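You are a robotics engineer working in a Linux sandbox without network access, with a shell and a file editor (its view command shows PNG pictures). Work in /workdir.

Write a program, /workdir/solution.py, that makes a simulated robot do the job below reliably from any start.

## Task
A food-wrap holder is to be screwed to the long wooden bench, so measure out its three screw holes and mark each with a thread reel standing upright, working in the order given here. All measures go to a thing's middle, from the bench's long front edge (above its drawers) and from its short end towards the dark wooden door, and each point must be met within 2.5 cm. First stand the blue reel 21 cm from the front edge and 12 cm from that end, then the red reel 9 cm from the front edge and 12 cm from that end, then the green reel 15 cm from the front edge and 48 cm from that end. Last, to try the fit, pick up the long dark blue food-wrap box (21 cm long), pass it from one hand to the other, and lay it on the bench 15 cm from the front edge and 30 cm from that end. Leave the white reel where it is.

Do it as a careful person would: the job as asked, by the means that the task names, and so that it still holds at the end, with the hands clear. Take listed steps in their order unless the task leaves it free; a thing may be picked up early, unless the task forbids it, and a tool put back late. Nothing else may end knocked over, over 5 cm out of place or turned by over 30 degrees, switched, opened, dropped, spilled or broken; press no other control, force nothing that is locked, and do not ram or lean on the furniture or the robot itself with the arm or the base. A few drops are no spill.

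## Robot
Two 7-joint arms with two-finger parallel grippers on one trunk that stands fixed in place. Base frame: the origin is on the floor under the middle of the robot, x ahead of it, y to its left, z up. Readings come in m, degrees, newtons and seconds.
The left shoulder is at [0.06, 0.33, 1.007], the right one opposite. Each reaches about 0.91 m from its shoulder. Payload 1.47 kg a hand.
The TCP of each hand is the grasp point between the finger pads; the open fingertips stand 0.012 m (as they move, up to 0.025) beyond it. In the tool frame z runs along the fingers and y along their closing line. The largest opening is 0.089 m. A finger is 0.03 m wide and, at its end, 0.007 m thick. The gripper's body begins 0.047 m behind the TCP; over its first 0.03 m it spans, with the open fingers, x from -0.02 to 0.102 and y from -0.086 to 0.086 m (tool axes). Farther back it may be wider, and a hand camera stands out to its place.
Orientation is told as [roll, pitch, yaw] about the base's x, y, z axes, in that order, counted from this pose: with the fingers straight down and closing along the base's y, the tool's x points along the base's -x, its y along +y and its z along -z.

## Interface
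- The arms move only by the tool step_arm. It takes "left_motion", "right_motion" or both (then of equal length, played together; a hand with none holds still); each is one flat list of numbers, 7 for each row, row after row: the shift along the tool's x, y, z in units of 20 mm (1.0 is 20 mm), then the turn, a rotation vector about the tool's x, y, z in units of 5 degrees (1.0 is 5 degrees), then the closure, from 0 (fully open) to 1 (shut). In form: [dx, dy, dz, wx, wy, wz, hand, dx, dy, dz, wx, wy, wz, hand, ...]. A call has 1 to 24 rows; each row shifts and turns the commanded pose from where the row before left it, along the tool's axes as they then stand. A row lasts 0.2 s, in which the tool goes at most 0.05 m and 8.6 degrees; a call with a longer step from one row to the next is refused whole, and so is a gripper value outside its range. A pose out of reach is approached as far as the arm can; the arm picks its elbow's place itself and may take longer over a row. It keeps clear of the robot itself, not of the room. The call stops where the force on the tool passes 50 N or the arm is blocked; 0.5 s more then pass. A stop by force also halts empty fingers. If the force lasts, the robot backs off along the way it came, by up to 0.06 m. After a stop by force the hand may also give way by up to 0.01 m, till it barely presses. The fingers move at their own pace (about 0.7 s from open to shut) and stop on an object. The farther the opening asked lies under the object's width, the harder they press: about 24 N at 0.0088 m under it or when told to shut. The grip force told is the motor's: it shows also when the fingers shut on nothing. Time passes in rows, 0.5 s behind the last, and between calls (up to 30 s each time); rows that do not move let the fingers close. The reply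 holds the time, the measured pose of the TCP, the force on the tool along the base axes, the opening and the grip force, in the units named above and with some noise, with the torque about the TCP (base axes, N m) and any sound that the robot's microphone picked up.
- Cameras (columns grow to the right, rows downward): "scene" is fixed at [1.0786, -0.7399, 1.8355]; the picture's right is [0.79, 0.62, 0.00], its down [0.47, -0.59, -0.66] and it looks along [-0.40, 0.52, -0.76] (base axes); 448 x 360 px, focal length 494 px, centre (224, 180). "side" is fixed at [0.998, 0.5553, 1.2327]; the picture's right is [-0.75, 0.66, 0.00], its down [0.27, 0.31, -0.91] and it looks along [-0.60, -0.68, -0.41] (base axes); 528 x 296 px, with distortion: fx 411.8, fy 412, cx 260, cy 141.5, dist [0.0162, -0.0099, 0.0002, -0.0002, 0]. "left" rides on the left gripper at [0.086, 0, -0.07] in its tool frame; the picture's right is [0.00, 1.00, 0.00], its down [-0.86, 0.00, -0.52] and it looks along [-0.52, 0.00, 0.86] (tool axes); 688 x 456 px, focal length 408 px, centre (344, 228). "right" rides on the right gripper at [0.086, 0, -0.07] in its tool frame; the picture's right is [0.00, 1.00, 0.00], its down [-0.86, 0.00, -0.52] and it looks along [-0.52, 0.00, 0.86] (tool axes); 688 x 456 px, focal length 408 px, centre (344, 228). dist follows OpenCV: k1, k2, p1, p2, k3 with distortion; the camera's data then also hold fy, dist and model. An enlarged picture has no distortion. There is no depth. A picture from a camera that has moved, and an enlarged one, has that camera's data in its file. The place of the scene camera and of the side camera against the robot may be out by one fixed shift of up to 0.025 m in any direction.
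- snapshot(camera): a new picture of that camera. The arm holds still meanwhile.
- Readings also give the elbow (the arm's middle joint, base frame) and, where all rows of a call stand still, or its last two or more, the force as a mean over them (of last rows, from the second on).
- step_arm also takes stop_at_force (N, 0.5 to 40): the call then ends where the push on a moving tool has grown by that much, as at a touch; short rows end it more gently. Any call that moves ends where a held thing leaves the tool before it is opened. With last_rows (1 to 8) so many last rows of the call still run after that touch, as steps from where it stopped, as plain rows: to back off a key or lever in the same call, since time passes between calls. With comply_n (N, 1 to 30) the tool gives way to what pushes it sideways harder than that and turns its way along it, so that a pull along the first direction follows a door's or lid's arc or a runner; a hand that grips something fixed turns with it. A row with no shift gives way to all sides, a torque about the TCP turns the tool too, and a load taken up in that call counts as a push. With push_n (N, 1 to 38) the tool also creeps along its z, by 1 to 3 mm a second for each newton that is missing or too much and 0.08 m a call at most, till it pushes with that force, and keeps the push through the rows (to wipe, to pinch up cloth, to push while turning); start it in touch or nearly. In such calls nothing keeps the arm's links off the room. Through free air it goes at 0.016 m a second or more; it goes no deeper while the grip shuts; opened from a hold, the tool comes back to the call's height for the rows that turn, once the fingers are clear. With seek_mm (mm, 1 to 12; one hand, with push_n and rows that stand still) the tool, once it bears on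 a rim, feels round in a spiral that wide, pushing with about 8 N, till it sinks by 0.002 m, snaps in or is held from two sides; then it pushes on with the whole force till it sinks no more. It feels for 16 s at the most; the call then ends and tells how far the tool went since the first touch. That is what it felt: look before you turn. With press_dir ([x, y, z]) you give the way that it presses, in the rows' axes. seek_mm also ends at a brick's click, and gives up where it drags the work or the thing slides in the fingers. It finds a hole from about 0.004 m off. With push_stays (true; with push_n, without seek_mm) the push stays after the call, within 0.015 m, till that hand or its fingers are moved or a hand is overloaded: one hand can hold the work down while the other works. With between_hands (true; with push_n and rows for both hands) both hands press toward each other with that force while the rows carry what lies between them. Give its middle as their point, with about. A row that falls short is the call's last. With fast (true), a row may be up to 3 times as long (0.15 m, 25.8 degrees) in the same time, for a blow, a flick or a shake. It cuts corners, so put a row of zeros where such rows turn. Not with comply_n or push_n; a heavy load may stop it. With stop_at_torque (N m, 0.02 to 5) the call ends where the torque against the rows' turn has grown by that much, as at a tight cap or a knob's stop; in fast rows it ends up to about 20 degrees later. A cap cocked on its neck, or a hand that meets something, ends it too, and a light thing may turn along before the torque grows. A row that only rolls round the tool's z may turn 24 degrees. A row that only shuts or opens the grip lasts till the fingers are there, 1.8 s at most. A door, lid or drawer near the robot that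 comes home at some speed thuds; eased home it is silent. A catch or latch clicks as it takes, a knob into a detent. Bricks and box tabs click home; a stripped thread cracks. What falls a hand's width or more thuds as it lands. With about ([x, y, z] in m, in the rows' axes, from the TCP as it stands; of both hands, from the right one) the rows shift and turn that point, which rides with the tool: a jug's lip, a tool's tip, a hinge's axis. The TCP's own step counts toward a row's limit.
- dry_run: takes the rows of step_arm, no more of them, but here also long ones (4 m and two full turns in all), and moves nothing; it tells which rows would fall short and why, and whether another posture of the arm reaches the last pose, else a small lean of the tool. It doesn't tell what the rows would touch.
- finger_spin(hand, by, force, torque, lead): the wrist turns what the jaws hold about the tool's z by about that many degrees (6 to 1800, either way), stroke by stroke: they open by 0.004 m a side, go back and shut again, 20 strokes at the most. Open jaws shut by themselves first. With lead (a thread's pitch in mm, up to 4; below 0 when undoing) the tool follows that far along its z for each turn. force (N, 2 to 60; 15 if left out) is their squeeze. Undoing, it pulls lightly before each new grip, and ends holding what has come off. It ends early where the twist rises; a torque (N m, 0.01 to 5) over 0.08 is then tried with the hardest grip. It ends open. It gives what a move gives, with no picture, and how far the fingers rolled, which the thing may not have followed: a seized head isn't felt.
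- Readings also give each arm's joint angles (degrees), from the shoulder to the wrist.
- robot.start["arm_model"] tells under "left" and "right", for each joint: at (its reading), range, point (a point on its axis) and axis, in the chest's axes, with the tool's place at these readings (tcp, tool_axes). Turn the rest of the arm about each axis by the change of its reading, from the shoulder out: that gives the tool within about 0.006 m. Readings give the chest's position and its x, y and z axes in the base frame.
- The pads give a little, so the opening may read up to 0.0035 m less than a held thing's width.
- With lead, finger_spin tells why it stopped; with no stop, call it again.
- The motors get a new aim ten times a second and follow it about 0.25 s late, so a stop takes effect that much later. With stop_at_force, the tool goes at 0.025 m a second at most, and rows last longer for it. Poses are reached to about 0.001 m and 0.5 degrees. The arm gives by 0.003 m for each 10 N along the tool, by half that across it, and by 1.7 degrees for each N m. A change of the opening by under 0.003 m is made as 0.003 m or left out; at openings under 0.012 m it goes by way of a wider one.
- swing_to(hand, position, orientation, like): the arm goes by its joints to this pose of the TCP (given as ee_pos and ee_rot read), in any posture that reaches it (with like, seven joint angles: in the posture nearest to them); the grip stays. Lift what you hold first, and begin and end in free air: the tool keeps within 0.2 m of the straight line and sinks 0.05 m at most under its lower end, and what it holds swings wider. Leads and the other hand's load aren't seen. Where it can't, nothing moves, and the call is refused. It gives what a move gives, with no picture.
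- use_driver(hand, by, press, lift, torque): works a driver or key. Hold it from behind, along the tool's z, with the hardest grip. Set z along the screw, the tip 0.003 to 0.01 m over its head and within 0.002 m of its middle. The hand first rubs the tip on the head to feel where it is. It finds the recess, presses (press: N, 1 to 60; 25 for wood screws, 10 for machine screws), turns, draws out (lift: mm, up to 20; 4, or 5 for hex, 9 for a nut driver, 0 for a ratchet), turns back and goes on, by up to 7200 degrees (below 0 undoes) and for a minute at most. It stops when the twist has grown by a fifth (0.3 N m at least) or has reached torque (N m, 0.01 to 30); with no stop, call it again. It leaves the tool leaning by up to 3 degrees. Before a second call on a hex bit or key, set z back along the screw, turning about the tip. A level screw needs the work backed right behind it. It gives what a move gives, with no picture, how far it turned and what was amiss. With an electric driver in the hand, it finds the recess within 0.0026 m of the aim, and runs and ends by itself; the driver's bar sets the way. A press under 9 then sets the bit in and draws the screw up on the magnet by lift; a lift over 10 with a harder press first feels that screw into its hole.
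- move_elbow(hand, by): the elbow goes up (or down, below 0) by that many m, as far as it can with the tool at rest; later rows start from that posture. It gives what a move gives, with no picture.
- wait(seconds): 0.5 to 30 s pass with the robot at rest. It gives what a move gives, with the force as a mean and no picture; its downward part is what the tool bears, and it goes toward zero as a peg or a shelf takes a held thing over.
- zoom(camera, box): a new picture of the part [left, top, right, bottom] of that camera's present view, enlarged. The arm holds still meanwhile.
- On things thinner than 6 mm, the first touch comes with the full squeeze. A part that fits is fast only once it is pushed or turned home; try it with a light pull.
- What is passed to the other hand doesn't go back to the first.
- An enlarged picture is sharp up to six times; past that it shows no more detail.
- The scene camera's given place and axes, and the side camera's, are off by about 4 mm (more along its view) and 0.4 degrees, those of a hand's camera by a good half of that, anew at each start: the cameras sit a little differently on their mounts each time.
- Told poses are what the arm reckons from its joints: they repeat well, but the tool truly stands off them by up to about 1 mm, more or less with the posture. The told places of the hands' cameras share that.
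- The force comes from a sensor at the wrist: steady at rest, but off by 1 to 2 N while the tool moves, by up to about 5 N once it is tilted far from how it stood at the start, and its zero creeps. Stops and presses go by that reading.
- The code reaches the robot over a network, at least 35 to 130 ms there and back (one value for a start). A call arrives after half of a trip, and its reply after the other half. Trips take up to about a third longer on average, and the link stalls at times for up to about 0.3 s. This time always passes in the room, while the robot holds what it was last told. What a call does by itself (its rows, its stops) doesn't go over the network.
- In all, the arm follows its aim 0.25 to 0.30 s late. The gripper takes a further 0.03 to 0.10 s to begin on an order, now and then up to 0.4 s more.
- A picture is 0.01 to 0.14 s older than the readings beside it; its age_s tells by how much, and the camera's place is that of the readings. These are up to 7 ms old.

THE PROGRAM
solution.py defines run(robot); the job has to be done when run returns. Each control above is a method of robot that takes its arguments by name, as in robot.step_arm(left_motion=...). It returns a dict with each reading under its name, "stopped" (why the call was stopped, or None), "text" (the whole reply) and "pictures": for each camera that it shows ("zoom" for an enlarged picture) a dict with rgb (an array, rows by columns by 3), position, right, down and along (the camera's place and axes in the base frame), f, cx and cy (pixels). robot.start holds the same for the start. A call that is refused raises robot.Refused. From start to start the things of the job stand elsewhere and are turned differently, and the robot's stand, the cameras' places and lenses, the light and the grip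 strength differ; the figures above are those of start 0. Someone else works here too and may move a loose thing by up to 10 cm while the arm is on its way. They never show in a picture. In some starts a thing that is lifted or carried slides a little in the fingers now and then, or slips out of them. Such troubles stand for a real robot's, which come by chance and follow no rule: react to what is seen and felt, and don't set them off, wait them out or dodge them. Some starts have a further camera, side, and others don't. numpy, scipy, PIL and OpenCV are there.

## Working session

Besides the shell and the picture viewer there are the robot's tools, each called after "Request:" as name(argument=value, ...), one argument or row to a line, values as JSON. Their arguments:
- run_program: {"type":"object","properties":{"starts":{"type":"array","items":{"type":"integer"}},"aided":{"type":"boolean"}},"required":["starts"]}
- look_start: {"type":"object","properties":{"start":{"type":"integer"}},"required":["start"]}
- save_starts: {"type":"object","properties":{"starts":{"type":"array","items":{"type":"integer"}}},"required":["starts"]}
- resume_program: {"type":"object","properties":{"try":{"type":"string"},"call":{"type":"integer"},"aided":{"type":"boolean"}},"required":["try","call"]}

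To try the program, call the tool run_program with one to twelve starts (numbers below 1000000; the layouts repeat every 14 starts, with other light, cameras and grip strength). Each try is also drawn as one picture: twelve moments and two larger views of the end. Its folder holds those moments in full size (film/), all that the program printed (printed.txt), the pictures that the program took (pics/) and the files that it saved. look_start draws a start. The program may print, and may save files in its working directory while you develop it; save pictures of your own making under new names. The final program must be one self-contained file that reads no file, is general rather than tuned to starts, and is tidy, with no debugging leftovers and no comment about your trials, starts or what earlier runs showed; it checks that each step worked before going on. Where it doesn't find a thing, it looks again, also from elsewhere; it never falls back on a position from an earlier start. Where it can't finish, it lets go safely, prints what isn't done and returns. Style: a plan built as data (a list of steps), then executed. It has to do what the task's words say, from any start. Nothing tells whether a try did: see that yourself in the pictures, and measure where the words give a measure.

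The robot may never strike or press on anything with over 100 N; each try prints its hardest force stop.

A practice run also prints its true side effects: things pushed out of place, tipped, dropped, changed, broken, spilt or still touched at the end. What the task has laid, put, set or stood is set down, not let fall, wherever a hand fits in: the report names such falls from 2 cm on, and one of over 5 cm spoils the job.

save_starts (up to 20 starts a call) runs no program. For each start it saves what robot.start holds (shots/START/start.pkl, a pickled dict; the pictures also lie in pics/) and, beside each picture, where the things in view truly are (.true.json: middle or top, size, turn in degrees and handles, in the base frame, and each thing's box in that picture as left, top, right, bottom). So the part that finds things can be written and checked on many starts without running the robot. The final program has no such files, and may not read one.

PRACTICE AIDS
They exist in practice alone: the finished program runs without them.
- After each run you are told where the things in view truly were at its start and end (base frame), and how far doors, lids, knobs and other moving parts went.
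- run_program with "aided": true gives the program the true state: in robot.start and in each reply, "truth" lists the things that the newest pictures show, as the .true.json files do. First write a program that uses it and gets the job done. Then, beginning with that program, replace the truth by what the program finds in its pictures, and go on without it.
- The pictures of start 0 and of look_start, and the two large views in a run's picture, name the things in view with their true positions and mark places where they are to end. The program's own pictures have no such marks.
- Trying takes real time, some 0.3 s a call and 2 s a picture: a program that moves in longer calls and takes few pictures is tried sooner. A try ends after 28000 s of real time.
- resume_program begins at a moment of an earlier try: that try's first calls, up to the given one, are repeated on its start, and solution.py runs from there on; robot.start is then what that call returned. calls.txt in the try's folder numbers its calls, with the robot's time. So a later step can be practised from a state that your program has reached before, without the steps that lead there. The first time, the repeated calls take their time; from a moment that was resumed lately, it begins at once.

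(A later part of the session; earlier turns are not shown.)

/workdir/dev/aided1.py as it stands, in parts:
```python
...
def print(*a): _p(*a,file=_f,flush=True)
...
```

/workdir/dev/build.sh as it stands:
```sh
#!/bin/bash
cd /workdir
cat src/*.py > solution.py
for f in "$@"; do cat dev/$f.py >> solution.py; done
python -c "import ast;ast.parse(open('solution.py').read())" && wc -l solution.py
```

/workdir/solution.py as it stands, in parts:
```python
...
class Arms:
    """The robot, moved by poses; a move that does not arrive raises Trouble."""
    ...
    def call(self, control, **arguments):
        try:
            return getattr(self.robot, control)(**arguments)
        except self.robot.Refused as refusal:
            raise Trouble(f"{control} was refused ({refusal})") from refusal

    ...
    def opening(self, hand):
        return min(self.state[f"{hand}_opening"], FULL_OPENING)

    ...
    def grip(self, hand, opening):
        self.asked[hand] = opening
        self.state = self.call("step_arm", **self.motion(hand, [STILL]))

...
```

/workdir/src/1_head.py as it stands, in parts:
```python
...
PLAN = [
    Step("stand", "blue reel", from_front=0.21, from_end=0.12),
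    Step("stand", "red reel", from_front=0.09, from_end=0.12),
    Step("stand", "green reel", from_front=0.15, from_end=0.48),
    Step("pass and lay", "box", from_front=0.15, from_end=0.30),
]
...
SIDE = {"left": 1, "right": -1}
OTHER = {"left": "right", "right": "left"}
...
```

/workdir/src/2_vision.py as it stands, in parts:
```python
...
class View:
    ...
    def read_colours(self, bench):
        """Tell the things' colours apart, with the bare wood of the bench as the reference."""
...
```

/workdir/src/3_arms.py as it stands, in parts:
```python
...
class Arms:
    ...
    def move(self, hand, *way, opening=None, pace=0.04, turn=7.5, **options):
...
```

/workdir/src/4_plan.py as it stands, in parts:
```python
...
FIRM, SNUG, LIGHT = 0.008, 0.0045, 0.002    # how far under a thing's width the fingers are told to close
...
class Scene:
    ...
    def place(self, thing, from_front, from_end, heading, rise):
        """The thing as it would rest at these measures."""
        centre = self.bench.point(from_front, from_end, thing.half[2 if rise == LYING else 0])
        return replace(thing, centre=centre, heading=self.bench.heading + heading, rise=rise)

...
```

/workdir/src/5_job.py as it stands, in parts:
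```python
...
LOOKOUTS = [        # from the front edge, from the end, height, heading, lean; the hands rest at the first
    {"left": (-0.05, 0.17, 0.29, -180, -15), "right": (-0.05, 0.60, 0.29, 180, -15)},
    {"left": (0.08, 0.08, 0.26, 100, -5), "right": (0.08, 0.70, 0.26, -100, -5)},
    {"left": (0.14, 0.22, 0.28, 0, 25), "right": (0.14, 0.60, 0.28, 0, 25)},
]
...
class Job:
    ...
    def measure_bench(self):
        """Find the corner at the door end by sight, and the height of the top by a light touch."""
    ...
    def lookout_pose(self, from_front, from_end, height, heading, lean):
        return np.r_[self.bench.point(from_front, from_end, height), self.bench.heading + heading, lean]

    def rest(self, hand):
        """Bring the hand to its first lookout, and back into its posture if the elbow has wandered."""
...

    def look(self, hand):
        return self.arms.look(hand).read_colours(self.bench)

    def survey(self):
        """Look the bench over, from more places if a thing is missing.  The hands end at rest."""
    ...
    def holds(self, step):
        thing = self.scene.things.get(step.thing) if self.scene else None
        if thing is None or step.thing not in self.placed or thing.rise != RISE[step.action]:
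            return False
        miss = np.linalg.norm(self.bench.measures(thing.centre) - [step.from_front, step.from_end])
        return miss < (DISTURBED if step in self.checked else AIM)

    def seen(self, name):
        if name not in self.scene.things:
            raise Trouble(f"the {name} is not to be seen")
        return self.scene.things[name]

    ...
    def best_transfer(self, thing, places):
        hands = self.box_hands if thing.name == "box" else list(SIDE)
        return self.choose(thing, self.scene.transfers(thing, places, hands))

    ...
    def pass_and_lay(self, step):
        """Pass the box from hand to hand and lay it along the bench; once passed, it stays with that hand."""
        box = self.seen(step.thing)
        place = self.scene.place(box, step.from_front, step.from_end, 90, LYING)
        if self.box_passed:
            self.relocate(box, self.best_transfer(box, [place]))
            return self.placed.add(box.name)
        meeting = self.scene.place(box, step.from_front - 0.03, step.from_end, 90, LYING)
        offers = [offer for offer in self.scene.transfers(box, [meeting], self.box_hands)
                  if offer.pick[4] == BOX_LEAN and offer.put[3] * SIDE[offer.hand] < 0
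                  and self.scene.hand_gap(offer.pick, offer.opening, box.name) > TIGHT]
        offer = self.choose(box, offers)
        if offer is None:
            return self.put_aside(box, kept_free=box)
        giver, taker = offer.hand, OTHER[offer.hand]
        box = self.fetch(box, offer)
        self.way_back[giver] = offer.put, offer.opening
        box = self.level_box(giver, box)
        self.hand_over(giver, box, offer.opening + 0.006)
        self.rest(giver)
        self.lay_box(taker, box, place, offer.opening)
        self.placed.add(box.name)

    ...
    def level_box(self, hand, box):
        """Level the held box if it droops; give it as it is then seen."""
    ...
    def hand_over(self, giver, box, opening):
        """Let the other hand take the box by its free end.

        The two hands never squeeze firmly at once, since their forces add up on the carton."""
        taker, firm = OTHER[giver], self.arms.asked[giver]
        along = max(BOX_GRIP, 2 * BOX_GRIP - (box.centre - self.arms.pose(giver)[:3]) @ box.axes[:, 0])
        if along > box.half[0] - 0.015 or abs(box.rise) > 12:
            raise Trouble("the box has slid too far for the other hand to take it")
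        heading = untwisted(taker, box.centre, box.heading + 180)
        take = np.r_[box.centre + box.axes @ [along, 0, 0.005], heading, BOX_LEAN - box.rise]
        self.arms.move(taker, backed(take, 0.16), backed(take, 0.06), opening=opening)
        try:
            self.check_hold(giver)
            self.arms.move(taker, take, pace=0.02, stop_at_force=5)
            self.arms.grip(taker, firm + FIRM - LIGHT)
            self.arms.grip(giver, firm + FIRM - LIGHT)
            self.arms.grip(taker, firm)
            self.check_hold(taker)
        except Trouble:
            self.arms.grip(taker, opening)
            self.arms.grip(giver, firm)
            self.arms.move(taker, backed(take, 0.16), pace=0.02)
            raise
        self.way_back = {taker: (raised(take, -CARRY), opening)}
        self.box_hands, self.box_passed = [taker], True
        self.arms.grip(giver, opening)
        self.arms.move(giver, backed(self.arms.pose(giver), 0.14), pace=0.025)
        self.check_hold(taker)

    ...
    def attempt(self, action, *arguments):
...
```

Request:
run_program(
  starts=[25,21,11],
  aided=true,
)

```text
start 25: the program ran to its end; ended at 225 s after 101 calls; force stops 0; side effects: none; picture: runs/022_start25/film.png
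truly, at the start (base frame, m): blue thread reel middle [0.689, 0.0, 0.82], turned 85.0 degrees; front edge strip top [0.597, -0.58, 0.8], turned -90.0 degrees; red thread reel middle [0.597, 0.007, 0.82], turned -172.0 degrees; green thread reel middle [0.618, 0.076, 0.82], turned -89.0 degrees; food wrap box middle [0.648, -0.168, 0.825], turned 180.0 degrees; white thread reel middle [0.76, 0.03, 0.82], turned 180.0 degrees
truly, at the end (base frame, m): blue thread reel middle [0.68, 0.242, 0.82], turned 97.0 degrees; front edge strip top [0.597, -0.58, 0.8], turned -90.0 degrees; red thread reel middle [0.56, 0.244, 0.82], turned -128.0 degrees; green thread reel middle [0.62, -0.114, 0.82], turned 75.0 degrees; food wrap box middle [0.62, 0.064, 0.825], turned -90.0 degrees
truly, parts that move: spoon drawer slides from 0 (shut) to 320 (open) mm: 0 at the start, 0 to 0 on the way, 0 at the end; egg steamer start key slides from 0 (shut) to 3 (open) mm: -0 at the start, -0 to -0 on the way, -0 at the end; chopstick drawer slides from 0 (shut) to 320 (open) mm: 0 at the start, 0 to 0 on the way, 0 at the end
Trouble: stopped in row 21 (left hand): the held thing left the tool.
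Done: stand the blue reel, 21 cm from the front edge and 12 cm from the end.
Done: stand the red reel, 9 cm from the front edge and 12 cm from the end.
Done: stand the green reel, 15 cm from the front edge and 48 cm from the end.
Done: pass and lay the box, 15 cm from the front edge and 30 cm from the end.

start 21: the program ran to its end; ended at 222 s after 103 calls; force stops 0; side effects: none; picture: runs/022_start21/film.png
truly, at the start (base frame, m): blue thread reel middle [0.666, -0.012, 0.82], turned 110.0 degrees; front edge strip top [0.597, -0.58, 0.8], turned -90.0 degrees; red thread reel middle [0.606, -0.008, 0.82], turned 52.0 degrees; green thread reel middle [0.647, 0.06, 0.82], turned 154.0 degrees; food wrap box middle [0.682, -0.197, 0.825], turned 180.0 degrees; white thread reel middle [0.76, 0.03, 0.82], turned 180.0 degrees
truly, at the end (base frame, m): blue thread reel middle [0.681, 0.244, 0.82], turned 125.0 degrees; front edge strip top [0.597, -0.58, 0.8], turned -90.0 degrees; red thread reel middle [0.561, 0.245, 0.82], turned 52.0 degrees; green thread reel middle [0.626, -0.117, 0.82], turned -162.0 degrees; food wrap box middle [0.625, 0.061, 0.825], turned -90.0 degrees
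truly, parts that move: spoon drawer slides from 0 (shut) to 320 (open) mm: 0 at the start, 0 to 0 on the way, 0 at the end; egg steamer start key slides from 0 (shut) to 3 (open) mm: -0 at the start, -0 to -0 on the way, -0 at the end; chopstick drawer slides from 0 (shut) to 320 (open) mm: 0 at the start, 0 to 0 on the way, 0 at the end
Trouble: stopped in row 9 (right hand): the held thing left the tool.
Done: stand the blue reel, 21 cm from the front edge and 12 cm from the end.
Done: stand the red reel, 9 cm from the front edge and 12 cm from the end.
Done: stand the green reel, 15 cm from the front edge and 48 cm from the end.
Done: pass and lay the box, 15 cm from the front edge and 30 cm from the end.

start 11: the program ran to its end; ended at 208 s after 93 calls; force stops 0; side effects: none; picture: runs/022_start11/film.png
truly, at the start (base frame, m): blue thread reel middle [0.689, 0.0, 0.82], turned 85.0 degrees; front edge strip top [0.597, -0.58, 0.8], turned -90.0 degrees; red thread reel middle [0.597, 0.007, 0.82], turned -172.0 degrees; green thread reel middle [0.618, 0.076, 0.82], turned -89.0 degrees; food wrap box middle [0.648, -0.168, 0.825], turned 180.0 degrees
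truly, at the end (base frame, m): blue thread reel middle [0.682, 0.245, 0.82], turned 89.0 degrees; front edge strip top [0.597, -0.58, 0.8], turned -90.0 degrees; red thread reel middle [0.56, 0.246, 0.82], turned -128.0 degrees; green thread reel middle [0.62, -0.114, 0.82], turned 135.0 degrees; food wrap box middle [0.621, 0.065, 0.825], turned -90.0 degrees
truly, parts that move: spoon drawer slides from 0 (shut) to 320 (open) mm: 0 at the start, 0 to 0 on the way, 0 at the end; egg steamer start key slides from 0 (shut) to 3 (open) mm: -0 at the start, -0 to -0 on the way, -0 at the end; chopstick drawer slides from 0 (shut) to 320 (open) mm: 0 at the start, 0 to 0 on the way, 0 at the end
Done: stand the blue reel, 21 cm from the front edge and 12 cm from the end.
Done: stand the red reel, 9 cm from the front edge and 12 cm from the end.
Done: stand the green reel, 15 cm from the front edge and 48 cm from the end.
Done: pass and lay the box, 15 cm from the front edge and 30 cm from the end.
```

```bash
cd /workdir && for s in 25 21 11; do echo == $s; grep -E "see_held|lower|choose|TROUBLE|fit_box|transfers" runs/022_start$s/dbg.txt | cut -c1-190; done
```

```text
== 25
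  > fit_box q0.68 (0.4s)
  > fit_box q0.62 (0.5s)
  > transfers 32 (0.2s)
  > choose left 0.057 [0.683, -0.002, 0.832, -30.0, 16.0] [0.678, 0.244, 0.832, -15.3, 16.0] (0.1s)
  > lower 0.0076 (0.0s)
  > fit_box q0.68 (0.5s)
  > fit_box q0.62 (0.5s)
  > transfers 44 (0.4s)
  > choose left 0.057 [0.598, 0.014, 0.829, -60.0, 0.0] [0.561, 0.244, 0.829, -15.3, 0.0] (0.1s)
  > lower -0.0004 (0.0s)
  > fit_box q0.68 (0.6s)
  > fit_box q0.62 (0.5s)
  > transfers 44 (0.4s)
  > choose left 0.057 [0.612, 0.085, 0.833, -30.0, 32.0] [0.619, -0.108, 0.833, -90.3, 32.0] (0.2s)
!!! TROUBLE stopped in row 21 (left hand): the held thing left the tool
  > fit_box q0.68 (0.5s)
  > fit_box q0.62 (0.5s)
  > transfers 44 (0.4s)
  > choose right 0.057 [0.646, 0.034, 0.832, 30.0, 16.0] [0.619, -0.113, 0.832, -90.3, 16.0] (0.1s)
  > lower -0.0005 (0.0s)
  > fit_box q0.66 (0.5s)
  > fit_box q0.59 (0.5s)
  > transfers 7 (0.0s)
  > choose right 0.071 [0.574, -0.169, 0.832, 0.086, 40.0] [0.59, -0.012, 0.832, 89.7, 40.0] (0.1s)
  > fit_box q0.78 (0.2s)
   pic 17 left see_held
  > fit_box q0.99 (0.2s)
  > see_held guess box [0.589, 0.064, 0.882] h90 r-0 w0.045 -> box [0.589, 0.063, 0.885] h90 r0 w0.045 (0.3s)
   pic 18 right see_held
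  > fit_box q0.70 (0.2s)
  > see_held guess box [0.589, 0.063, 0.885] h90 r0 w0.045 -> box [0.589, 0.057, 0.881] h270 r-1 w0.045 (0.3s)
  > lower 0.0005 (0.0s)
  > fit_box q0.98 (0.5s)
  > fit_box q0.91 (0.5s)
== 21
  > fit_box q0.51 (0.5s)
  > fit_box q0.45 (0.4s)
  > transfers 32 (0.3s)
  > choose left 0.057 [0.658, -0.011, 0.832, -30.0, 16.0] [0.683, 0.243, 0.832, -15.2, 16.0] (0.1s)
  > lower 0.0003 (0.0s)
  > fit_box q0.52 (0.5s)
  > fit_box q0.46 (0.5s)
  > transfers 44 (0.4s)
  > choose left 0.057 [0.6, -0.008, 0.83, -15.0, 8.0] [0.565, 0.243, 0.83, -15.2, 8.0] (0.2s)
  > lower 0.0023 (0.0s)
  > fit_box q0.53 (0.5s)
  > fit_box q0.47 (0.4s)
  > transfers 44 (0.4s)
  > choose right 0.057 [0.639, 0.057, 0.832, 30.0, 16.0] [0.624, -0.121, 0.832, 74.8, 16.0] (0.1s)
  > lower -0.0004 (0.0s)
  > fit_box q0.52 (0.5s)
  > fit_box q0.46 (0.5s)
  > transfers 6 (0.0s)
  > choose right 0.071 [0.615, -0.199, 0.832, 0.638, 40.0] [0.595, 0.003, 0.832, 89.8, 40.0] (0.1s)
  > fit_box q0.81 (0.2s)
!!! TROUBLE stopped in row 9 (right hand): the held thing left the tool
  > fit_box q1.09 (0.5s)
  > fit_box q1.00 (0.5s)
  > transfers 8 (0.0s)
  > choose right 0.071 [0.693, -0.154, 0.832, 90.776, 40.0] [0.595, -0.012, 0.832, 89.8, 40.0] (0.1s)
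  > fit_box q0.79 (0.2s)
   pic 19 left see_held
  > fit_box q1.07 (0.3s)
  > see_held guess box [0.595, 0.063, 0.883] h90 r-0 w0.045 -> box [0.595, 0.061, 0.878] h90 r0 w0.045 (0.3s)
   pic 20 right see_held
  > fit_box q0.70 (0.3s)
  > see_held guess box [0.595, 0.061, 0.878] h90 r0 w0.045 -> box [0.595, 0.065, 0.879] h270 r1 w0.045 (0.3s)
  > lower -0.0006 (0.0s)
  > fit_box q1.02 (0.5s)
  > fit_box q0.93 (0.5s)
== 11
  > fit_box q0.62 (0.4s)
  > fit_box q0.53 (0.4s)
  > transfers 32 (0.2s)
  > choose left 0.057 [0.684, 0.0, 0.832, -15.0, 16.0] [0.678, 0.247, 0.832, -15.0, 16.0] (0.1s)
  > lower -0.0007 (0.0s)
  > fit_box q0.61 (0.5s)
  > fit_box q0.52 (0.5s)
  > transfers 44 (0.4s)
  > choose left 0.057 [0.596, 0.006, 0.829, -60.0, 0.0] [0.561, 0.246, 0.829, -15.0, 0.0] (0.1s)
  > lower -0.0001 (0.0s)
  > fit_box q0.61 (0.5s)
  > fit_box q0.52 (0.4s)
  > transfers 44 (0.3s)
  > choose right 0.057 [0.614, 0.072, 0.832, 45.0, 16.0] [0.621, -0.11, 0.832, -90.0, 16.0] (0.2s)
  > lower -0.0001 (0.0s)
  > fit_box q0.55 (0.4s)
  > fit_box q0.47 (0.4s)
  > transfers 3 (0.0s)
  > choose right 0.071 [0.57, -0.169, 0.832, -0.81, 40.0] [0.591, -0.009, 0.832, 90.0, 40.0] (0.1s)
  > fit_box q0.79 (0.3s)
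   pic 14 left see_held
  > fit_box q1.00 (0.2s)
  > see_held guess box [0.59, 0.065, 0.886] h90 r0 w0.045 -> box [0.59, 0.066, 0.886] h90 r-6 w0.045 (0.3s)
   pic 15 left see_held
  > fit_box q1.00 (0.3s)
  > see_held guess box [0.59, 0.066, 0.884] h90 r-0 w0.045 -> box [0.59, 0.066, 0.884] h90 r-0 w0.045 (0.3s)
   pic 16 right see_held
  > fit_box q0.69 (0.3s)
  > see_held guess box [0.59, 0.066, 0.884] h90 r-0 w0.045 -> box [0.59, 0.074, 0.851] h270 r-18 w0.045 (0.3s)
  > lower -0.0034 (0.0s)
  > fit_box q0.98 (0.5s)
  > fit_box q0.88 (0.5s)
```

View /workdir/runs/022_start25/film.png

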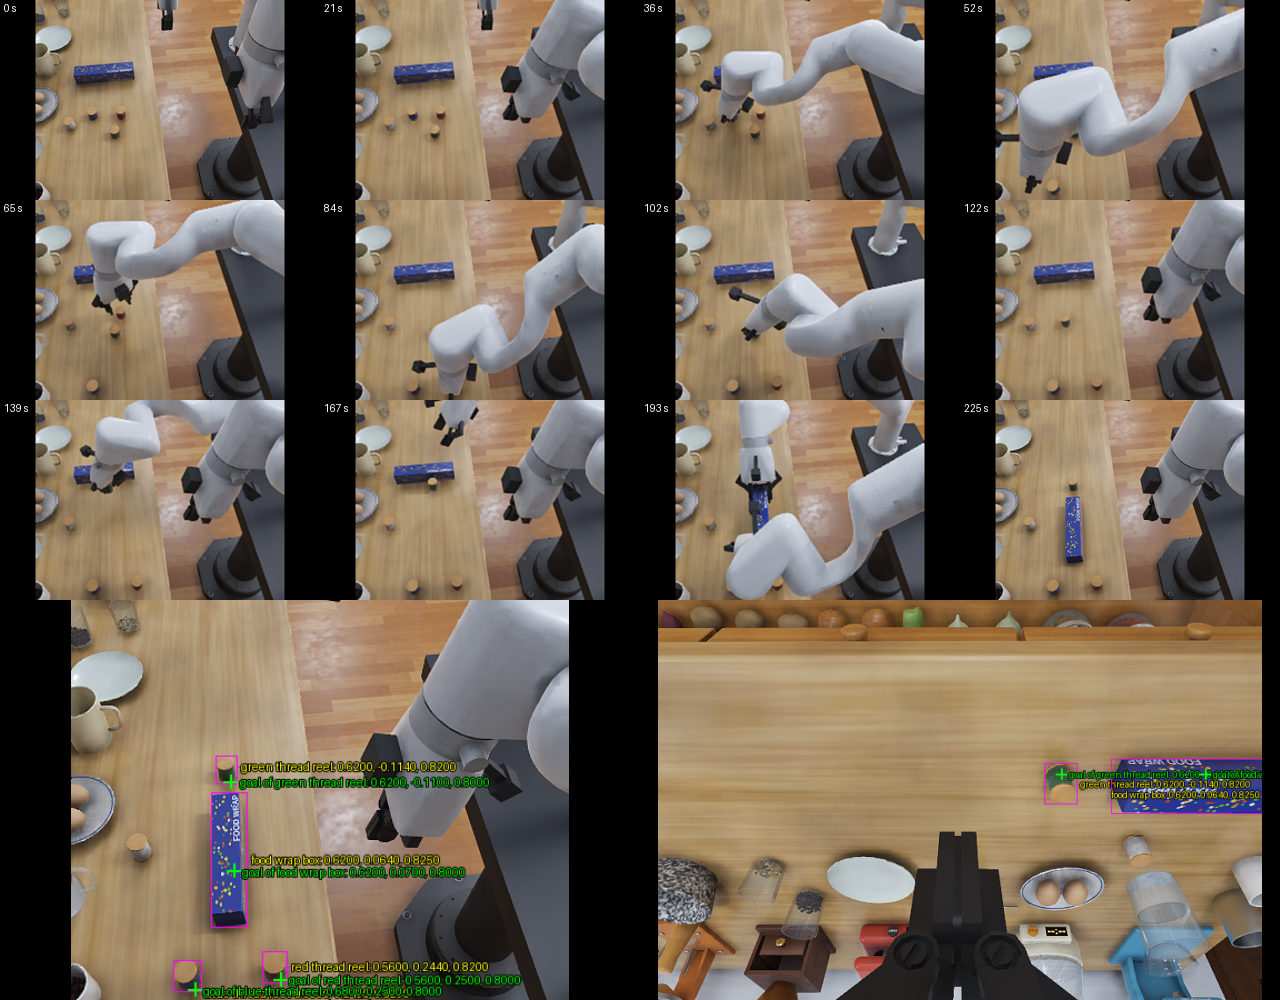

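```bash
cd /workdir && awk '/choose right 0.071/{f=1} f' runs/022_start11/dbg.txt | cut -c1-185 | head -70
```

```text
  > choose right 0.071 [0.57, -0.169, 0.832, -0.81, 40.0] [0.591, -0.009, 0.832, 90.0, 40.0] (0.1s)
 146.3 step_ r [0.559, -0.174, 1.0] [13.0, 36.0] op 0.0713 0.0 F [0.4, 0.2, 0.1] q [56, -12, -39, 136, -28, 19, 26]  
 147.9 step_ r [0.57, -0.169, 0.898] [-1.0, 40.0] op 0.0713 0.1 F [0.4, 0.3, -0.1] q [41, 5, -28, 134, -76, 6, 89]  
   pic 13 right line_up
  > fit_box q0.79 (0.3s)
  > look_closely box [0.65, -0.169, 0.824] h-0 r0 w0.045 (0.3s)
 149.1 step_ r [0.575, -0.169, 0.897] [-0.0, 40.0] op 0.0713 0.0 F [0.6, -0.1, -0.1] q [41, 6, -28, 133, -73, 6, 85]  
 152.3 step_ r [0.575, -0.168, 0.833] [-0.0, 40.0] op 0.0713 0.0 F [0.5, 0.3, 0.2] q [42, 18, -29, 126, -109, 2, 126]  
 153.8 step_ r [0.575, -0.168, 0.832] [-0.0, 40.0] op 0.0443 7.9 F [0.4, 0.1, 0.0] q [42, 18, -29, 126, -110, 2, 126]  
 154.9 step_ r [0.575, -0.168, 0.832] [-0.0, 40.0] op 0.0432 23.8 F [0.7, 0.5, 0.0] q [41, 18, -29, 126, -110, 2, 126]  
        truth food wrap box [0.692, -0.159, 0.882] -104.0 4
 160.5 step_ r [0.673, -0.232, 0.892] [76.0, 40.0] op 0.0432 23.4 F [0.3, -0.1, -1.0] q [-59, 70, 81, 98, -40, 50, -54]  
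        truth food wrap box [0.615, 0.051, 0.883] -90.0 4
 165.9 step_ r [0.616, -0.025, 0.893] [90.0, 40.0] op 0.0432 23.8 F [0.4, -0.2, -1.1] q [-38, 70, 80, 98, -42, 47, -48]  
        truth food wrap box [0.591, 0.065, 0.883] -90.0 4
 167.7 step_ r [0.591, -0.01, 0.894] [90.0, 40.0] op 0.0432 23.5 F [0.4, -0.3, -1.1] q [-39, 68, 80, 103, -43, 44, -44]  
   pic 14 left see_held
  > fit_box q1.00 (0.2s)
  > see_held guess box [0.59, 0.065, 0.886] h90 r0 w0.045 -> box [0.59, 0.066, 0.886] h90 r-6 w0.045 (0.3s)
        truth food wrap box [0.59, 0.066, 0.882] -90.0 2
 169.7 step_ r [0.59, -0.01, 0.884] [90.0, 46.0] op 0.0432 23.9 F [0.6, 0.0, -1.0] q [-42, 73, 80, 106, -43, 39, -48]  
   pic 15 left see_held
  > fit_box q1.00 (0.3s)
  > see_held guess box [0.59, 0.066, 0.884] h90 r-0 w0.045 -> box [0.59, 0.066, 0.884] h90 r-0 w0.045 (0.3s)
  > level_box box [0.59, 0.066, 0.884] h90 r-0 w0.045 (0.6s)
 174.4 step_ l [0.589, 0.164, 0.934] [-90.0, 41.0] op 0.0772 0.0 F [0.3, -0.8, 0.6] q [39, 21, -41, 106, 59, 71, -118]  
 177.4 step_ l [0.59, 0.127, 0.889] [-90.0, 40.0] op 0.0772 0.0 F [-0.2, -0.8, 0.8] q [41, 26, -39, 108, 64, 66, -120]  
 178.7 step_ l [0.59, 0.127, 0.889] [-90.0, 40.0] op 0.0435 1.1 F [-0.1, -0.7, 0.6] q [41, 26, -39, 108, 64, 66, -120]  
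        truth food wrap box [0.59, 0.072, 0.856] -90.0 18
 180.0 step_ r [0.591, -0.01, 0.885] [90.0, 46.0] op 0.0429 0.0 F [0.4, -0.1, 0.3] q [-42, 73, 80, 105, -43, 39, -48]  
        truth food wrap box [0.59, 0.072, 0.855] -90.0 17
 181.7 step_ l [0.59, 0.127, 0.888] [-90.0, 40.0] op 0.0432 17.6 F [-0.4, -0.3, 0.5] q [41, 26, -39, 108, 65, 66, -120]  
 182.9 step_ r [0.591, -0.01, 0.885] [90.0, 46.0] op 0.0767 0.1 F [0.5, -0.2, 0.4] q [-42, 73, 80, 105, -43, 39, -48]  
 184.7 step_ r [0.59, -0.11, 0.982] [90.0, 46.0] op 0.0767 0.0 F [0.5, -0.5, 0.6] q [-57, 70, 93, 106, -35, 55, -52]  
 188.3 step_ r [0.421, -0.234, 1.088] [180.0, -15.0] op 0.0 21.4 F [0.7, -0.5, -0.1] q [-74, 67, 135, 125, -57, 102, -115]  
 193.1 swing r [0.421, -0.234, 1.089] [180.0, -15.0] op 0.0 20.7 F [0.5, -0.3, 0.2] q [69, -42, -35, 128, -33, 77, -135]  
   pic 16 right see_held
  > fit_box q0.69 (0.3s)
  > see_held guess box [0.59, 0.066, 0.884] h90 r-0 w0.045 -> box [0.59, 0.074, 0.851] h270 r-18 w0.045 (0.3s)
        truth food wrap box [0.622, 0.065, 0.89] -90.0 1
 195.6 step_ l [0.622, 0.127, 0.904] [-90.0, 58.0] op 0.0432 17.7 F [0.0, -0.5, -0.1] q [27, 33, -32, 100, 78, 81, -129]  
        truth food wrap box [0.621, 0.065, 0.825] -90.0 0
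 200.0 step_ l [0.622, 0.127, 0.84] [-90.0, 58.0] op 0.0432 17.6 F [0.4, -0.3, 0.3] q [26, 40, -31, 100, 83, 80, -135] stopped in row 19 (left hand): the force on the tool changed by as
  > lower -0.0034 (0.0s)
 201.2 step_ l [0.622, 0.127, 0.84] [-90.0, 58.0] op 0.0707 0.1 F [0.5, -1.2, 1.0] q [26, 40, -31, 100, 82, 80, -134]  
 202.7 step_ l [0.621, 0.127, 0.906] [-90.0, 58.0] op 0.0707 0.1 F [0.1, -1.0, 0.7] q [28, 33, -32, 100, 78, 80, -128]  
 203.9 step_ l [0.622, 0.128, 1.0] [-90.0, 58.0] op 0.0707 0.1 F [0.1, -1.1, 1.2] q [29, 26, -35, 96, 73, 84, -118]  
 207.8 step_ l [0.42, 0.196, 1.09] [-180.0, -15.0] op 0.0 22.8 F [0.0, 0.0, 0.1] q [55, -32, -23, 127, -22, 71, -140]  
   pic 17 left survey
   pic 18 right survey
  > fit_box q0.98 (0.5s)
  > fit_box q0.88 (0.5s)
  > find_box box [0.621, 0.065, 0.824] h90 r0 w0.045 q0.98 (1.3s)
  > find_reel blue reel: blue reel [0.683, 0.244, 0.819] h0 r90 q0.85 (0.3s)
  > find_reel red reel: red reel [0.561, 0.246, 0.819] h0 r90 q0.86 (0.3s)
  > find_reel green reel: green reel [0.619, -0.115, 0.819] h0 r90 q0.66 (0.3s)
```

```bash
cd /workdir && python - <<'EOF'
import glob,re
for f in sorted(glob.glob('runs/0*/dbg.txt')):
    L=open(f).read().split('\n')
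    for i,l in enumerate(L):
        if '> level_box' in l:
            out=[]
            for m in L[i+1:i+16]:
                g=re.search(r'step_ (\w) .* op ([\d.]+) ([\d.-]+)',m)
                if g: out.append(f"{g[1]}:{float(g[2])*1000:.1f}/{g[3]}")
                g=re.search(r'truth food wrap box .* (\d+)$',m)
                if g: out.append('T'+g[1])
            prev=[re.search(r'op ([\d.]+) ([\d.-]+)',m) for m in L[max(0,i-8):i]];prev=[p for p in prev if p]
            print(f[5:-8],prev[-1][1],prev[-1][2] if prev else '',' '.join(out[2:9]))
EOF
grep -rn -i "crush\|spoil\|broke" runs/*/printed.txt | head
```

```text
007_start0 0.0449 3.0 l:48.0/0.2 l:44.9/3.7 T19 r:76.4/0.0 r:76.4/0.1 r:0.0/19.2 T22
007_start0 0.0449 4.2 T2 l:44.9/3.8 T1 l:44.9/3.6 T0 l:70.3/0.1 l:70.3/0.2
007_start3 0.0448 4.3 l:77.1/0.2 l:48.0/0.2 l:44.8/4.8 T3 r:76.5/0.0 r:76.5/0.0 r:0.0/22.6
007_start3 0.0 22.6 T0 l:44.8/4.1 l:70.4/0.1 l:70.4/0.0 l:70.4/0.2 l:0.0/22.8
008_start1 0.0439 24.6 l:44.4/3.4 r:44.9/5.3 l:43.9/24.8 r:76.8/0.0 r:76.8/0.1 r:76.8/0.0 T0
008_start10 0.0439 24.9 l:43.9/5.1 r:44.5/5.1 l:43.9/26.1 r:76.9/0.1 r:76.9/0.0 T0 l:43.9/25.2
008_start11 0.0432 18.0 l:43.2/1.6 r:42.9/0.1 l:43.2/17.6 r:76.7/0.0 r:76.7/0.0 l:43.2/17.5 l:43.2/17.1
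008_start12 0.0442 16.9 l:44.5/4.6 T0 r:44.5/4.3 l:44.2/20.5 r:76.8/0.0 r:76.8/0.0 T0
008_start2 0.044 13.3 l:44.4/3.0 r:44.4/3.3 l:44.4/13.6 r:77.2/0.1 r:77.2/0.1 T0 l:44.0/14.2
008_start4 0.0439 25.0 l:43.9/2.4 r:44.5/5.2 l:43.9/25.1 r:76.9/0.0 r:76.9/0.2 T2 l:43.9/25.3
008_start6 0.0441 26.1 l:44.1/5.2 r:44.4/5.0 l:44.1/25.4 r:76.8/0.1 r:76.8/0.1 T0 l:44.1/25.0
008_start7 0.044 16.5 l:44.5/2.7 r:44.5/4.6 l:44.5/17.1 r:77.1/0.0 r:77.1/0.0 T0 l:44.0/16.8
008_start8 0.0437 24.9 l:44.1/1.8 T19 r:44.5/11.1 l:43.7/25.6 r:76.8/0.0 r:76.8/0.1 T21
008_start9 0.0437 16.5 l:43.9/2.1 T17 r:43.2/0.0 l:43.7/16.4 r:77.3/0.0 r:77.3/0.1 T18
015_start1 0.0439 25.7 r:43.9/2.8 l:44.4/4.8 r:43.9/24.6 l:76.8/0.0 l:76.8/0.1 T0 r:43.9/24.9
015_start11 0.0432 24.8 r:43.5/2.5 T16 l:42.9/0.1 r:43.2/17.0 l:76.7/0.2 l:76.4/0.0 T17
015_start4 0.0439 25.7 r:43.9/3.5 l:44.5/5.1 T1 r:43.9/25.1 l:76.9/0.0 l:76.9/0.0 T0
015_start9 0.0437 16.1 r:43.7/1.4 T7 l:43.9/2.7 r:42.0/15.7 l:76.8/0.0 l:76.8/0.0 T9
017_start21 0.0439 23.1 l:76.8/0.1 l:45.1/4.1 T2 r:44.4/4.5 T1 l:44.9/22.9 r:76.8/0.1
017_start25 0.0437 24.5 l:44.0/2.7 T20 r:43.1/0.1 l:43.7/24.3 r:77.3/0.1 r:77.3/0.1 T21
022_start11 0.0432 23.9 l:43.5/1.1 T18 r:42.9/0.0 T17 l:43.2/17.6 r:76.7/0.1 r:76.7/0.0
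022_start21 0.0439 23.0 T1 l:45.1/4.5 r:44.4/3.8 l:44.9/22.9 r:76.8/0.0 r:76.8/0.1 r:0.0/18.4
022_start25 0.044 25.7 l:44.5/3.5 r:44.5/6.0 l:44.0/25.6 r:76.7/0.1 r:76.7/0.2 r:0.0/21.0 T1
```

```bash
cd /workdir && grep -n -A8 "> level_box" runs/022_start25/dbg.txt | cut -c1-120; grep -n -E " (19[0-9]|18[5-9])\.[0-9] s" runs/022_start25/calls.txt
cat > dev/probe_sq.py <<'EOF'


def run(robot):
    a=Arms(robot);w=a.opening('right');a.asked['right']=.037
    a.grip('left',w-UNDER);print(w,a.state['left_opening'],a.state['left_finger_force'],a.state['right_finger_force'])
    a.state=a.call('wait',seconds=2) if 0 else a.state
    robot.wait(seconds=2)
EOF
dev/build.sh probe_sq; echo "UNDER=0.004" >> solution.py
```

```text
158:  > level_box box [0.589, 0.063, 0.885] h90 r0 w0.045 (0.3s)
159- 193.3 step_ l [0.59, 0.161, 0.936] [-90.0, 40.0] op 0.0767 0.0 F [2.3, 0.9, -1.3] q [39, 21, -41, 106, 58, 71, -117
160- 196.3 step_ l [0.59, 0.123, 0.89] [-90.0, 39.0] op 0.0767 0.1 F [2.4, 1.1, -1.4] q [42, 26, -39, 107, 64, 66, -119]
161- 197.3 step_ l [0.59, 0.123, 0.89] [-90.0, 39.0] op 0.0445 3.5 F [2.6, 1.2, -1.6] q [42, 26, -39, 107, 64, 66, -119]
162- 198.8 step_ r [0.589, -0.011, 0.89] [90.0, 40.0] op 0.0445 6.0 F [0.1, 0.8, -0.8] q [-40, 68, 80, 104, -44, 43, -44
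163- 199.8 step_ l [0.59, 0.123, 0.89] [-90.0, 40.0] op 0.044 25.6 F [2.0, 1.2, -1.4] q [42, 26, -39, 107, 64, 66, -119]
164- 201.0 step_ r [0.589, -0.012, 0.891] [90.0, 40.0] op 0.0767 0.1 F [0.0, 0.7, -0.3] q [-40, 68, 80, 104, -44, 43, -4
165- 202.9 step_ r [0.588, -0.101, 0.998] [90.0, 40.0] op 0.0767 0.2 F [-0.2, 0.9, 0.1] q [-54, 64, 94, 103, -35, 58, -4
166- 206.5 step_ r [0.419, -0.236, 1.089] [180.0, -15.0] op 0.0 21.0 F [-0.4, -0.3, 0.6] q [-75, 67, 136, 125, -56, 102,
81:81 186.9 s step_arm
82:82 188.3 s step_arm
83:83 188.4 s snapshot
84:84 193.3 s step_arm
85:85 196.3 s step_arm
86:86 197.3 s step_arm
87:87 198.8 s step_arm
88:88 199.8 s step_arm
1166 solution.py
```

Request:
resume_program(
  try="022_start25",
  call=85,
  aided=true,
)

```text
start 25: the program ran to its end; ended at 201 s after 2 calls; force stops 0; side effects: wrap box is still touched; picture: runs/023_start25/film.png
truly, at the start (base frame, m): blue thread reel middle [0.689, 0.0, 0.82], turned 85.0 degrees; front edge strip top [0.597, -0.58, 0.8], turned -90.0 degrees; red thread reel middle [0.597, 0.007, 0.82], turned -172.0 degrees; green thread reel middle [0.618, 0.076, 0.82], turned -89.0 degrees; food wrap box middle [0.648, -0.168, 0.825], turned 180.0 degrees; white thread reel middle [0.76, 0.03, 0.82], turned 180.0 degrees
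truly, at the end (base frame, m): blue thread reel middle [0.68, 0.242, 0.82], turned 97.0 degrees; red thread reel middle [0.56, 0.244, 0.82], turned -128.0 degrees; green thread reel middle [0.62, -0.114, 0.82], turned 75.0 degrees; food wrap box middle [0.589, 0.058, 0.883], turned -90.0 degrees; white thread reel middle [0.76, 0.03, 0.82], turned 180.0 degrees; spoon drawer middle [0.675, 0.057, 0.663], slid to 0.0 (shut 0.0, open 0.32); red bean cup middle [0.83, 0.25, 0.83], turned 180.0 degrees; small water jug middle [0.866, 0.1, 0.86], turned 180.0 degrees; egg middle [0.88, -0.036, 0.824], turned 34.0 degrees; egg dish middle [0.88, -0.06, 0.811], turned 180.0 degrees; egg middle [0.88, -0.084, 0.824], turned 34.0 degrees; batter jug middle [0.856, -0.23, 0.85], turned 180.0 degrees; steel ice beaker middle [0.94, 0.28, 0.84], turned 180.0 degrees; chopstick drawer middle [0.674, -0.368, 0.663], slid to 0.0 (shut 0.0, open 0.32)
truly, parts that move: spoon drawer slides from 0 (shut) to 320 (open) mm: 0 at the start, 0 to 0 on the way, 0 at the end; egg steamer start key slides from 0 (shut) to 3 (open) mm: -0 at the start, -0 to -0 on the way, -0 at the end; chopstick drawer slides from 0 (shut) to 320 (open) mm: 0 at the start, 0 to 0 on the way, 0 at the end
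0.044 0.044 13.2 25.3
```

```bash
cd /workdir && dev/build.sh probe_sq; echo "UNDER=0.007" >> solution.py
```

```text
1166 solution.py
```

Request:
resume_program(
  try="022_start25",
  call=85,
  aided=true,
)

```text
start 25: the program ran to its end; ended at 201 s after 2 calls; force stops 0; side effects: wrap box is still touched; picture: runs/024_start25/film.png
truly, at the start (base frame, m): blue thread reel middle [0.689, 0.0, 0.82], turned 85.0 degrees; front edge strip top [0.597, -0.58, 0.8], turned -90.0 degrees; red thread reel middle [0.597, 0.007, 0.82], turned -172.0 degrees; green thread reel middle [0.618, 0.076, 0.82], turned -89.0 degrees; food wrap box middle [0.648, -0.168, 0.825], turned 180.0 degrees; white thread reel middle [0.76, 0.03, 0.82], turned 180.0 degrees
truly, at the end (base frame, m): blue thread reel middle [0.68, 0.242, 0.82], turned 97.0 degrees; red thread reel middle [0.56, 0.244, 0.82], turned -128.0 degrees; green thread reel middle [0.62, -0.114, 0.82], turned 75.0 degrees; food wrap box middle [0.589, 0.058, 0.883], turned -90.0 degrees; white thread reel middle [0.76, 0.03, 0.82], turned 180.0 degrees; red bean cup middle [0.83, 0.25, 0.83], turned 180.0 degrees; small water jug middle [0.866, 0.1, 0.86], turned 180.0 degrees; egg middle [0.88, -0.036, 0.824], turned 34.0 degrees; egg dish middle [0.88, -0.06, 0.811], turned 180.0 degrees; egg middle [0.88, -0.084, 0.824], turned 34.0 degrees; batter jug middle [0.856, -0.23, 0.85], turned 180.0 degrees; steel ice beaker middle [0.94, 0.28, 0.84], turned 180.0 degrees
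0.044 0.0423 16.6 16.7
```

```bash
cd /workdir && grep -n -B1 -A8 "> level_box" runs/015_start9/dbg.txt | cut -c1-130 | head -14; for r in 005_start0 006_start0 007_start0; do echo == $r; grep -n -i "closure\|squeeze\|crush\|carton\|FIRM\b" runs/$r/solution.py | head -12; done; ls runs | grep 006
cat > dev/probe_sq.py <<'EOF'


def run(robot):
    a=Arms(robot);w=a.opening('right');a.asked['right']=.037
    def p(tag): print(tag,*[a.state[h+k] for h in('left','right') for k in('_opening','_finger_force')])
    for u in (.002,.005,.03,.0035,.03,.0055,.03,.007,.03,.012,.03):
        a.grip('left',w-u if u<.02 else .06);p(u)
EOF
dev/build.sh probe_sq
```

```text
140-   pic 17 right level_box
141:  > level_box box [0.593, 0.071, 0.887] h-90 r-2 w0.045 (0.4s)
142- 191.6 step_ r [0.593, -0.032, 0.933] [90.0, 42.0] op 0.0768 0.0 F [-0.2, 0.7, -0.5] q [142, -43, -111, 106, 0, 39, -72]  
143- 194.7 step_ r [0.594, 0.009, 0.89] [90.0, 42.0] op 0.0768 0.0 F [0.0, 0.8, -0.3] q [151, -48, -117, 105, -3, 32, -70]  
144- 195.8 step_ r [0.594, 0.009, 0.89] [90.0, 42.0] op 0.0437 1.4 F [0.2, 1.0, 0.0] q [151, -48, -117, 105, -3, 32, -70]  
145-        truth food wrap box [0.593, 0.068, 0.874] 90.0 7
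146- 197.1 step_ l [0.593, 0.129, 0.893] [-90.0, 40.0] op 0.0439 2.7 F [-0.4, 1.2, -0.1] q [-57, 69, 84, 110, -40, 49, -54]  
147- 198.7 step_ r [0.594, 0.008, 0.889] [90.0, 42.0] op 0.042 15.7 F [0.2, -0.2, 0.3] q [150, -48, -117, 105, -3, 32, -70]  
148- 199.6 step_ l [0.593, 0.129, 0.892] [-90.0, 40.0] op 0.0768 0.0 F [0.1, 1.1, 0.1] q [-57, 70, 84, 109, -40, 49, -54]  
149- 201.4 step_ l [0.592, 0.219, 1.0] [-90.0, 40.0] op 0.0768 0.0 F [-0.3, 0.6, -0.2] q [-67, 66, 96, 103, -32, 67, -59]  
== 005_start0
== 006_start0
== 007_start0
845:        """Close on the thing: fully on a reel, and on the carton only just past its width."""
006_start6
1166 solution.pygrep: runs/006_start0/solution.py: No such file or directory
```

Request:
resume_program(
  try="022_start25",
  call=85,
  aided=true,
)

```text
start 25: the program ran to its end; ended at 211 s after 11 calls; force stops 0; side effects: wrap box is still touched; picture: runs/025_start25/film.png
truly, at the start (base frame, m): blue thread reel middle [0.689, 0.0, 0.82], turned 85.0 degrees; front edge strip top [0.597, -0.58, 0.8], turned -90.0 degrees; red thread reel middle [0.597, 0.007, 0.82], turned -172.0 degrees; green thread reel middle [0.618, 0.076, 0.82], turned -89.0 degrees; food wrap box middle [0.648, -0.168, 0.825], turned 180.0 degrees; white thread reel middle [0.76, 0.03, 0.82], turned 180.0 degrees
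truly, at the end (base frame, m): blue thread reel middle [0.68, 0.242, 0.82], turned 97.0 degrees; red thread reel middle [0.56, 0.244, 0.82], turned -128.0 degrees; green thread reel middle [0.62, -0.114, 0.82], turned 75.0 degrees; food wrap box middle [0.589, 0.058, 0.883], turned -90.0 degrees; white thread reel middle [0.76, 0.03, 0.82], turned 180.0 degrees; red bean cup middle [0.83, 0.25, 0.83], turned 180.0 degrees; small water jug middle [0.866, 0.1, 0.86], turned 180.0 degrees; egg middle [0.88, -0.036, 0.824], turned 34.0 degrees; egg dish middle [0.88, -0.06, 0.811], turned 180.0 degrees; egg middle [0.88, -0.084, 0.824], turned 34.0 degrees; batter jug middle [0.856, -0.23, 0.85], turned 180.0 degrees; steel ice beaker middle [0.94, 0.28, 0.84], turned 180.0 degrees
0.002 0.044 7.5 0.044 25.6
0.005 0.0431 17.4 0.0431 23.7
0.03 0.0599 0.1 0.0431 23.9
0.0035 0.0437 11.1 0.0431 23.4
0.03 0.0599 0.1 0.0431 23.5
0.0055 0.0437 16.2 0.0431 23.9
0.03 0.0599 0.1 0.0431 23.5
0.007 0.0428 20.2 0.0428 22.0
0.03 0.0605 0.1 0.0428 23.0
0.012 0.042 25.2 0.042 16.0
0.03 0.0605 0.0 0.0423 16.4
```

```bash
cd /workdir && python - <<'EOF'
def sub(path, old, new):
    s=open(path).read(); assert s.count(old)==1,(path,old[:50],s.count(old)); open(path,'w').write(s.replace(old,new))
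J='src/5_job.py'
sub(J,'''        taker, firm = OTHER[giver], self.arms.asked[giver]
''','''        taker, firm, light = OTHER[giver], self.arms.asked[giver], self.arms.opening(giver) - LIGHT
''')
sub(J,'''            self.arms.grip(taker, firm + FIRM - LIGHT)
            self.arms.grip(giver, firm + FIRM - LIGHT)
''','''            self.arms.grip(taker, light)
            self.arms.grip(giver, light)
''')
sub(J,'''        box = self.level_box(giver, box)
        self.hand_over(giver, box, offer.opening + 0.006)
        self.rest(giver)
''','''        self.watch(taker, step.from_end)
        box = self.level_box(giver, box)
        self.hand_over(giver, box, offer.opening + 0.006)
        self.watch(giver, step.from_end)
''')
sub(J,'''    def look(self, hand):
        return self.arms.look(hand).read_colours(self.bench)
''','''    def watch(self, hand, from_end):
        """Bring the hand to where its camera has a full view of what the other holds so far from the end."""
        from_front, _, *attitude = LOOKOUTS[0][hand]
        with suppress(FellShort):
            self.arms.move(hand, self.lookout_pose(from_front, from_end - 0.14 * SIDE[hand], *attitude), opening=0)

    def look(self, hand):
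        return self.arms.look(hand).read_colours(self.bench)
''')
EOF
cat dev/probe_box.py | head -3; cat > dev/probe_box.py <<'EOF'


def run(robot):
    job=Job(robot);job.measure_bench();job.survey();step=PLAN[3]
    def do(step):
        for k in range(6):
            if job.holds(step): break
            job.attempt(job.stand if step.action=='stand' else job.pass_and_lay,step);job.survey()
        print(step.thing,job.holds(step),k,job.box_hands,job.box_passed)
    for s in PLAN[:3]: do(s)
    b=job.seen('box');job.attempt(job.put_aside,b,b);job.survey()
    job.box_hands=['right'];b=job.seen('box')
    job.attempt(job.relocate,b,job.best_transfer(b,[job.scene.place(b,.15,.33,h,0) for h in (20,-30)]));job.survey()
    job.box_hands=['left'];do(step)
    b=job.seen('box');job.attempt(job.relocate,b,job.best_transfer(b,[job.scene.place(b,.13,.27,h,0) for h in (65,115)]));job.survey()
    do(step)
    _pk.dump(_LOG,open('log.pkl','wb'))
EOF
dev/build.sh debug probe_box
```

```text
def run(robot):
1235 solution.py
```

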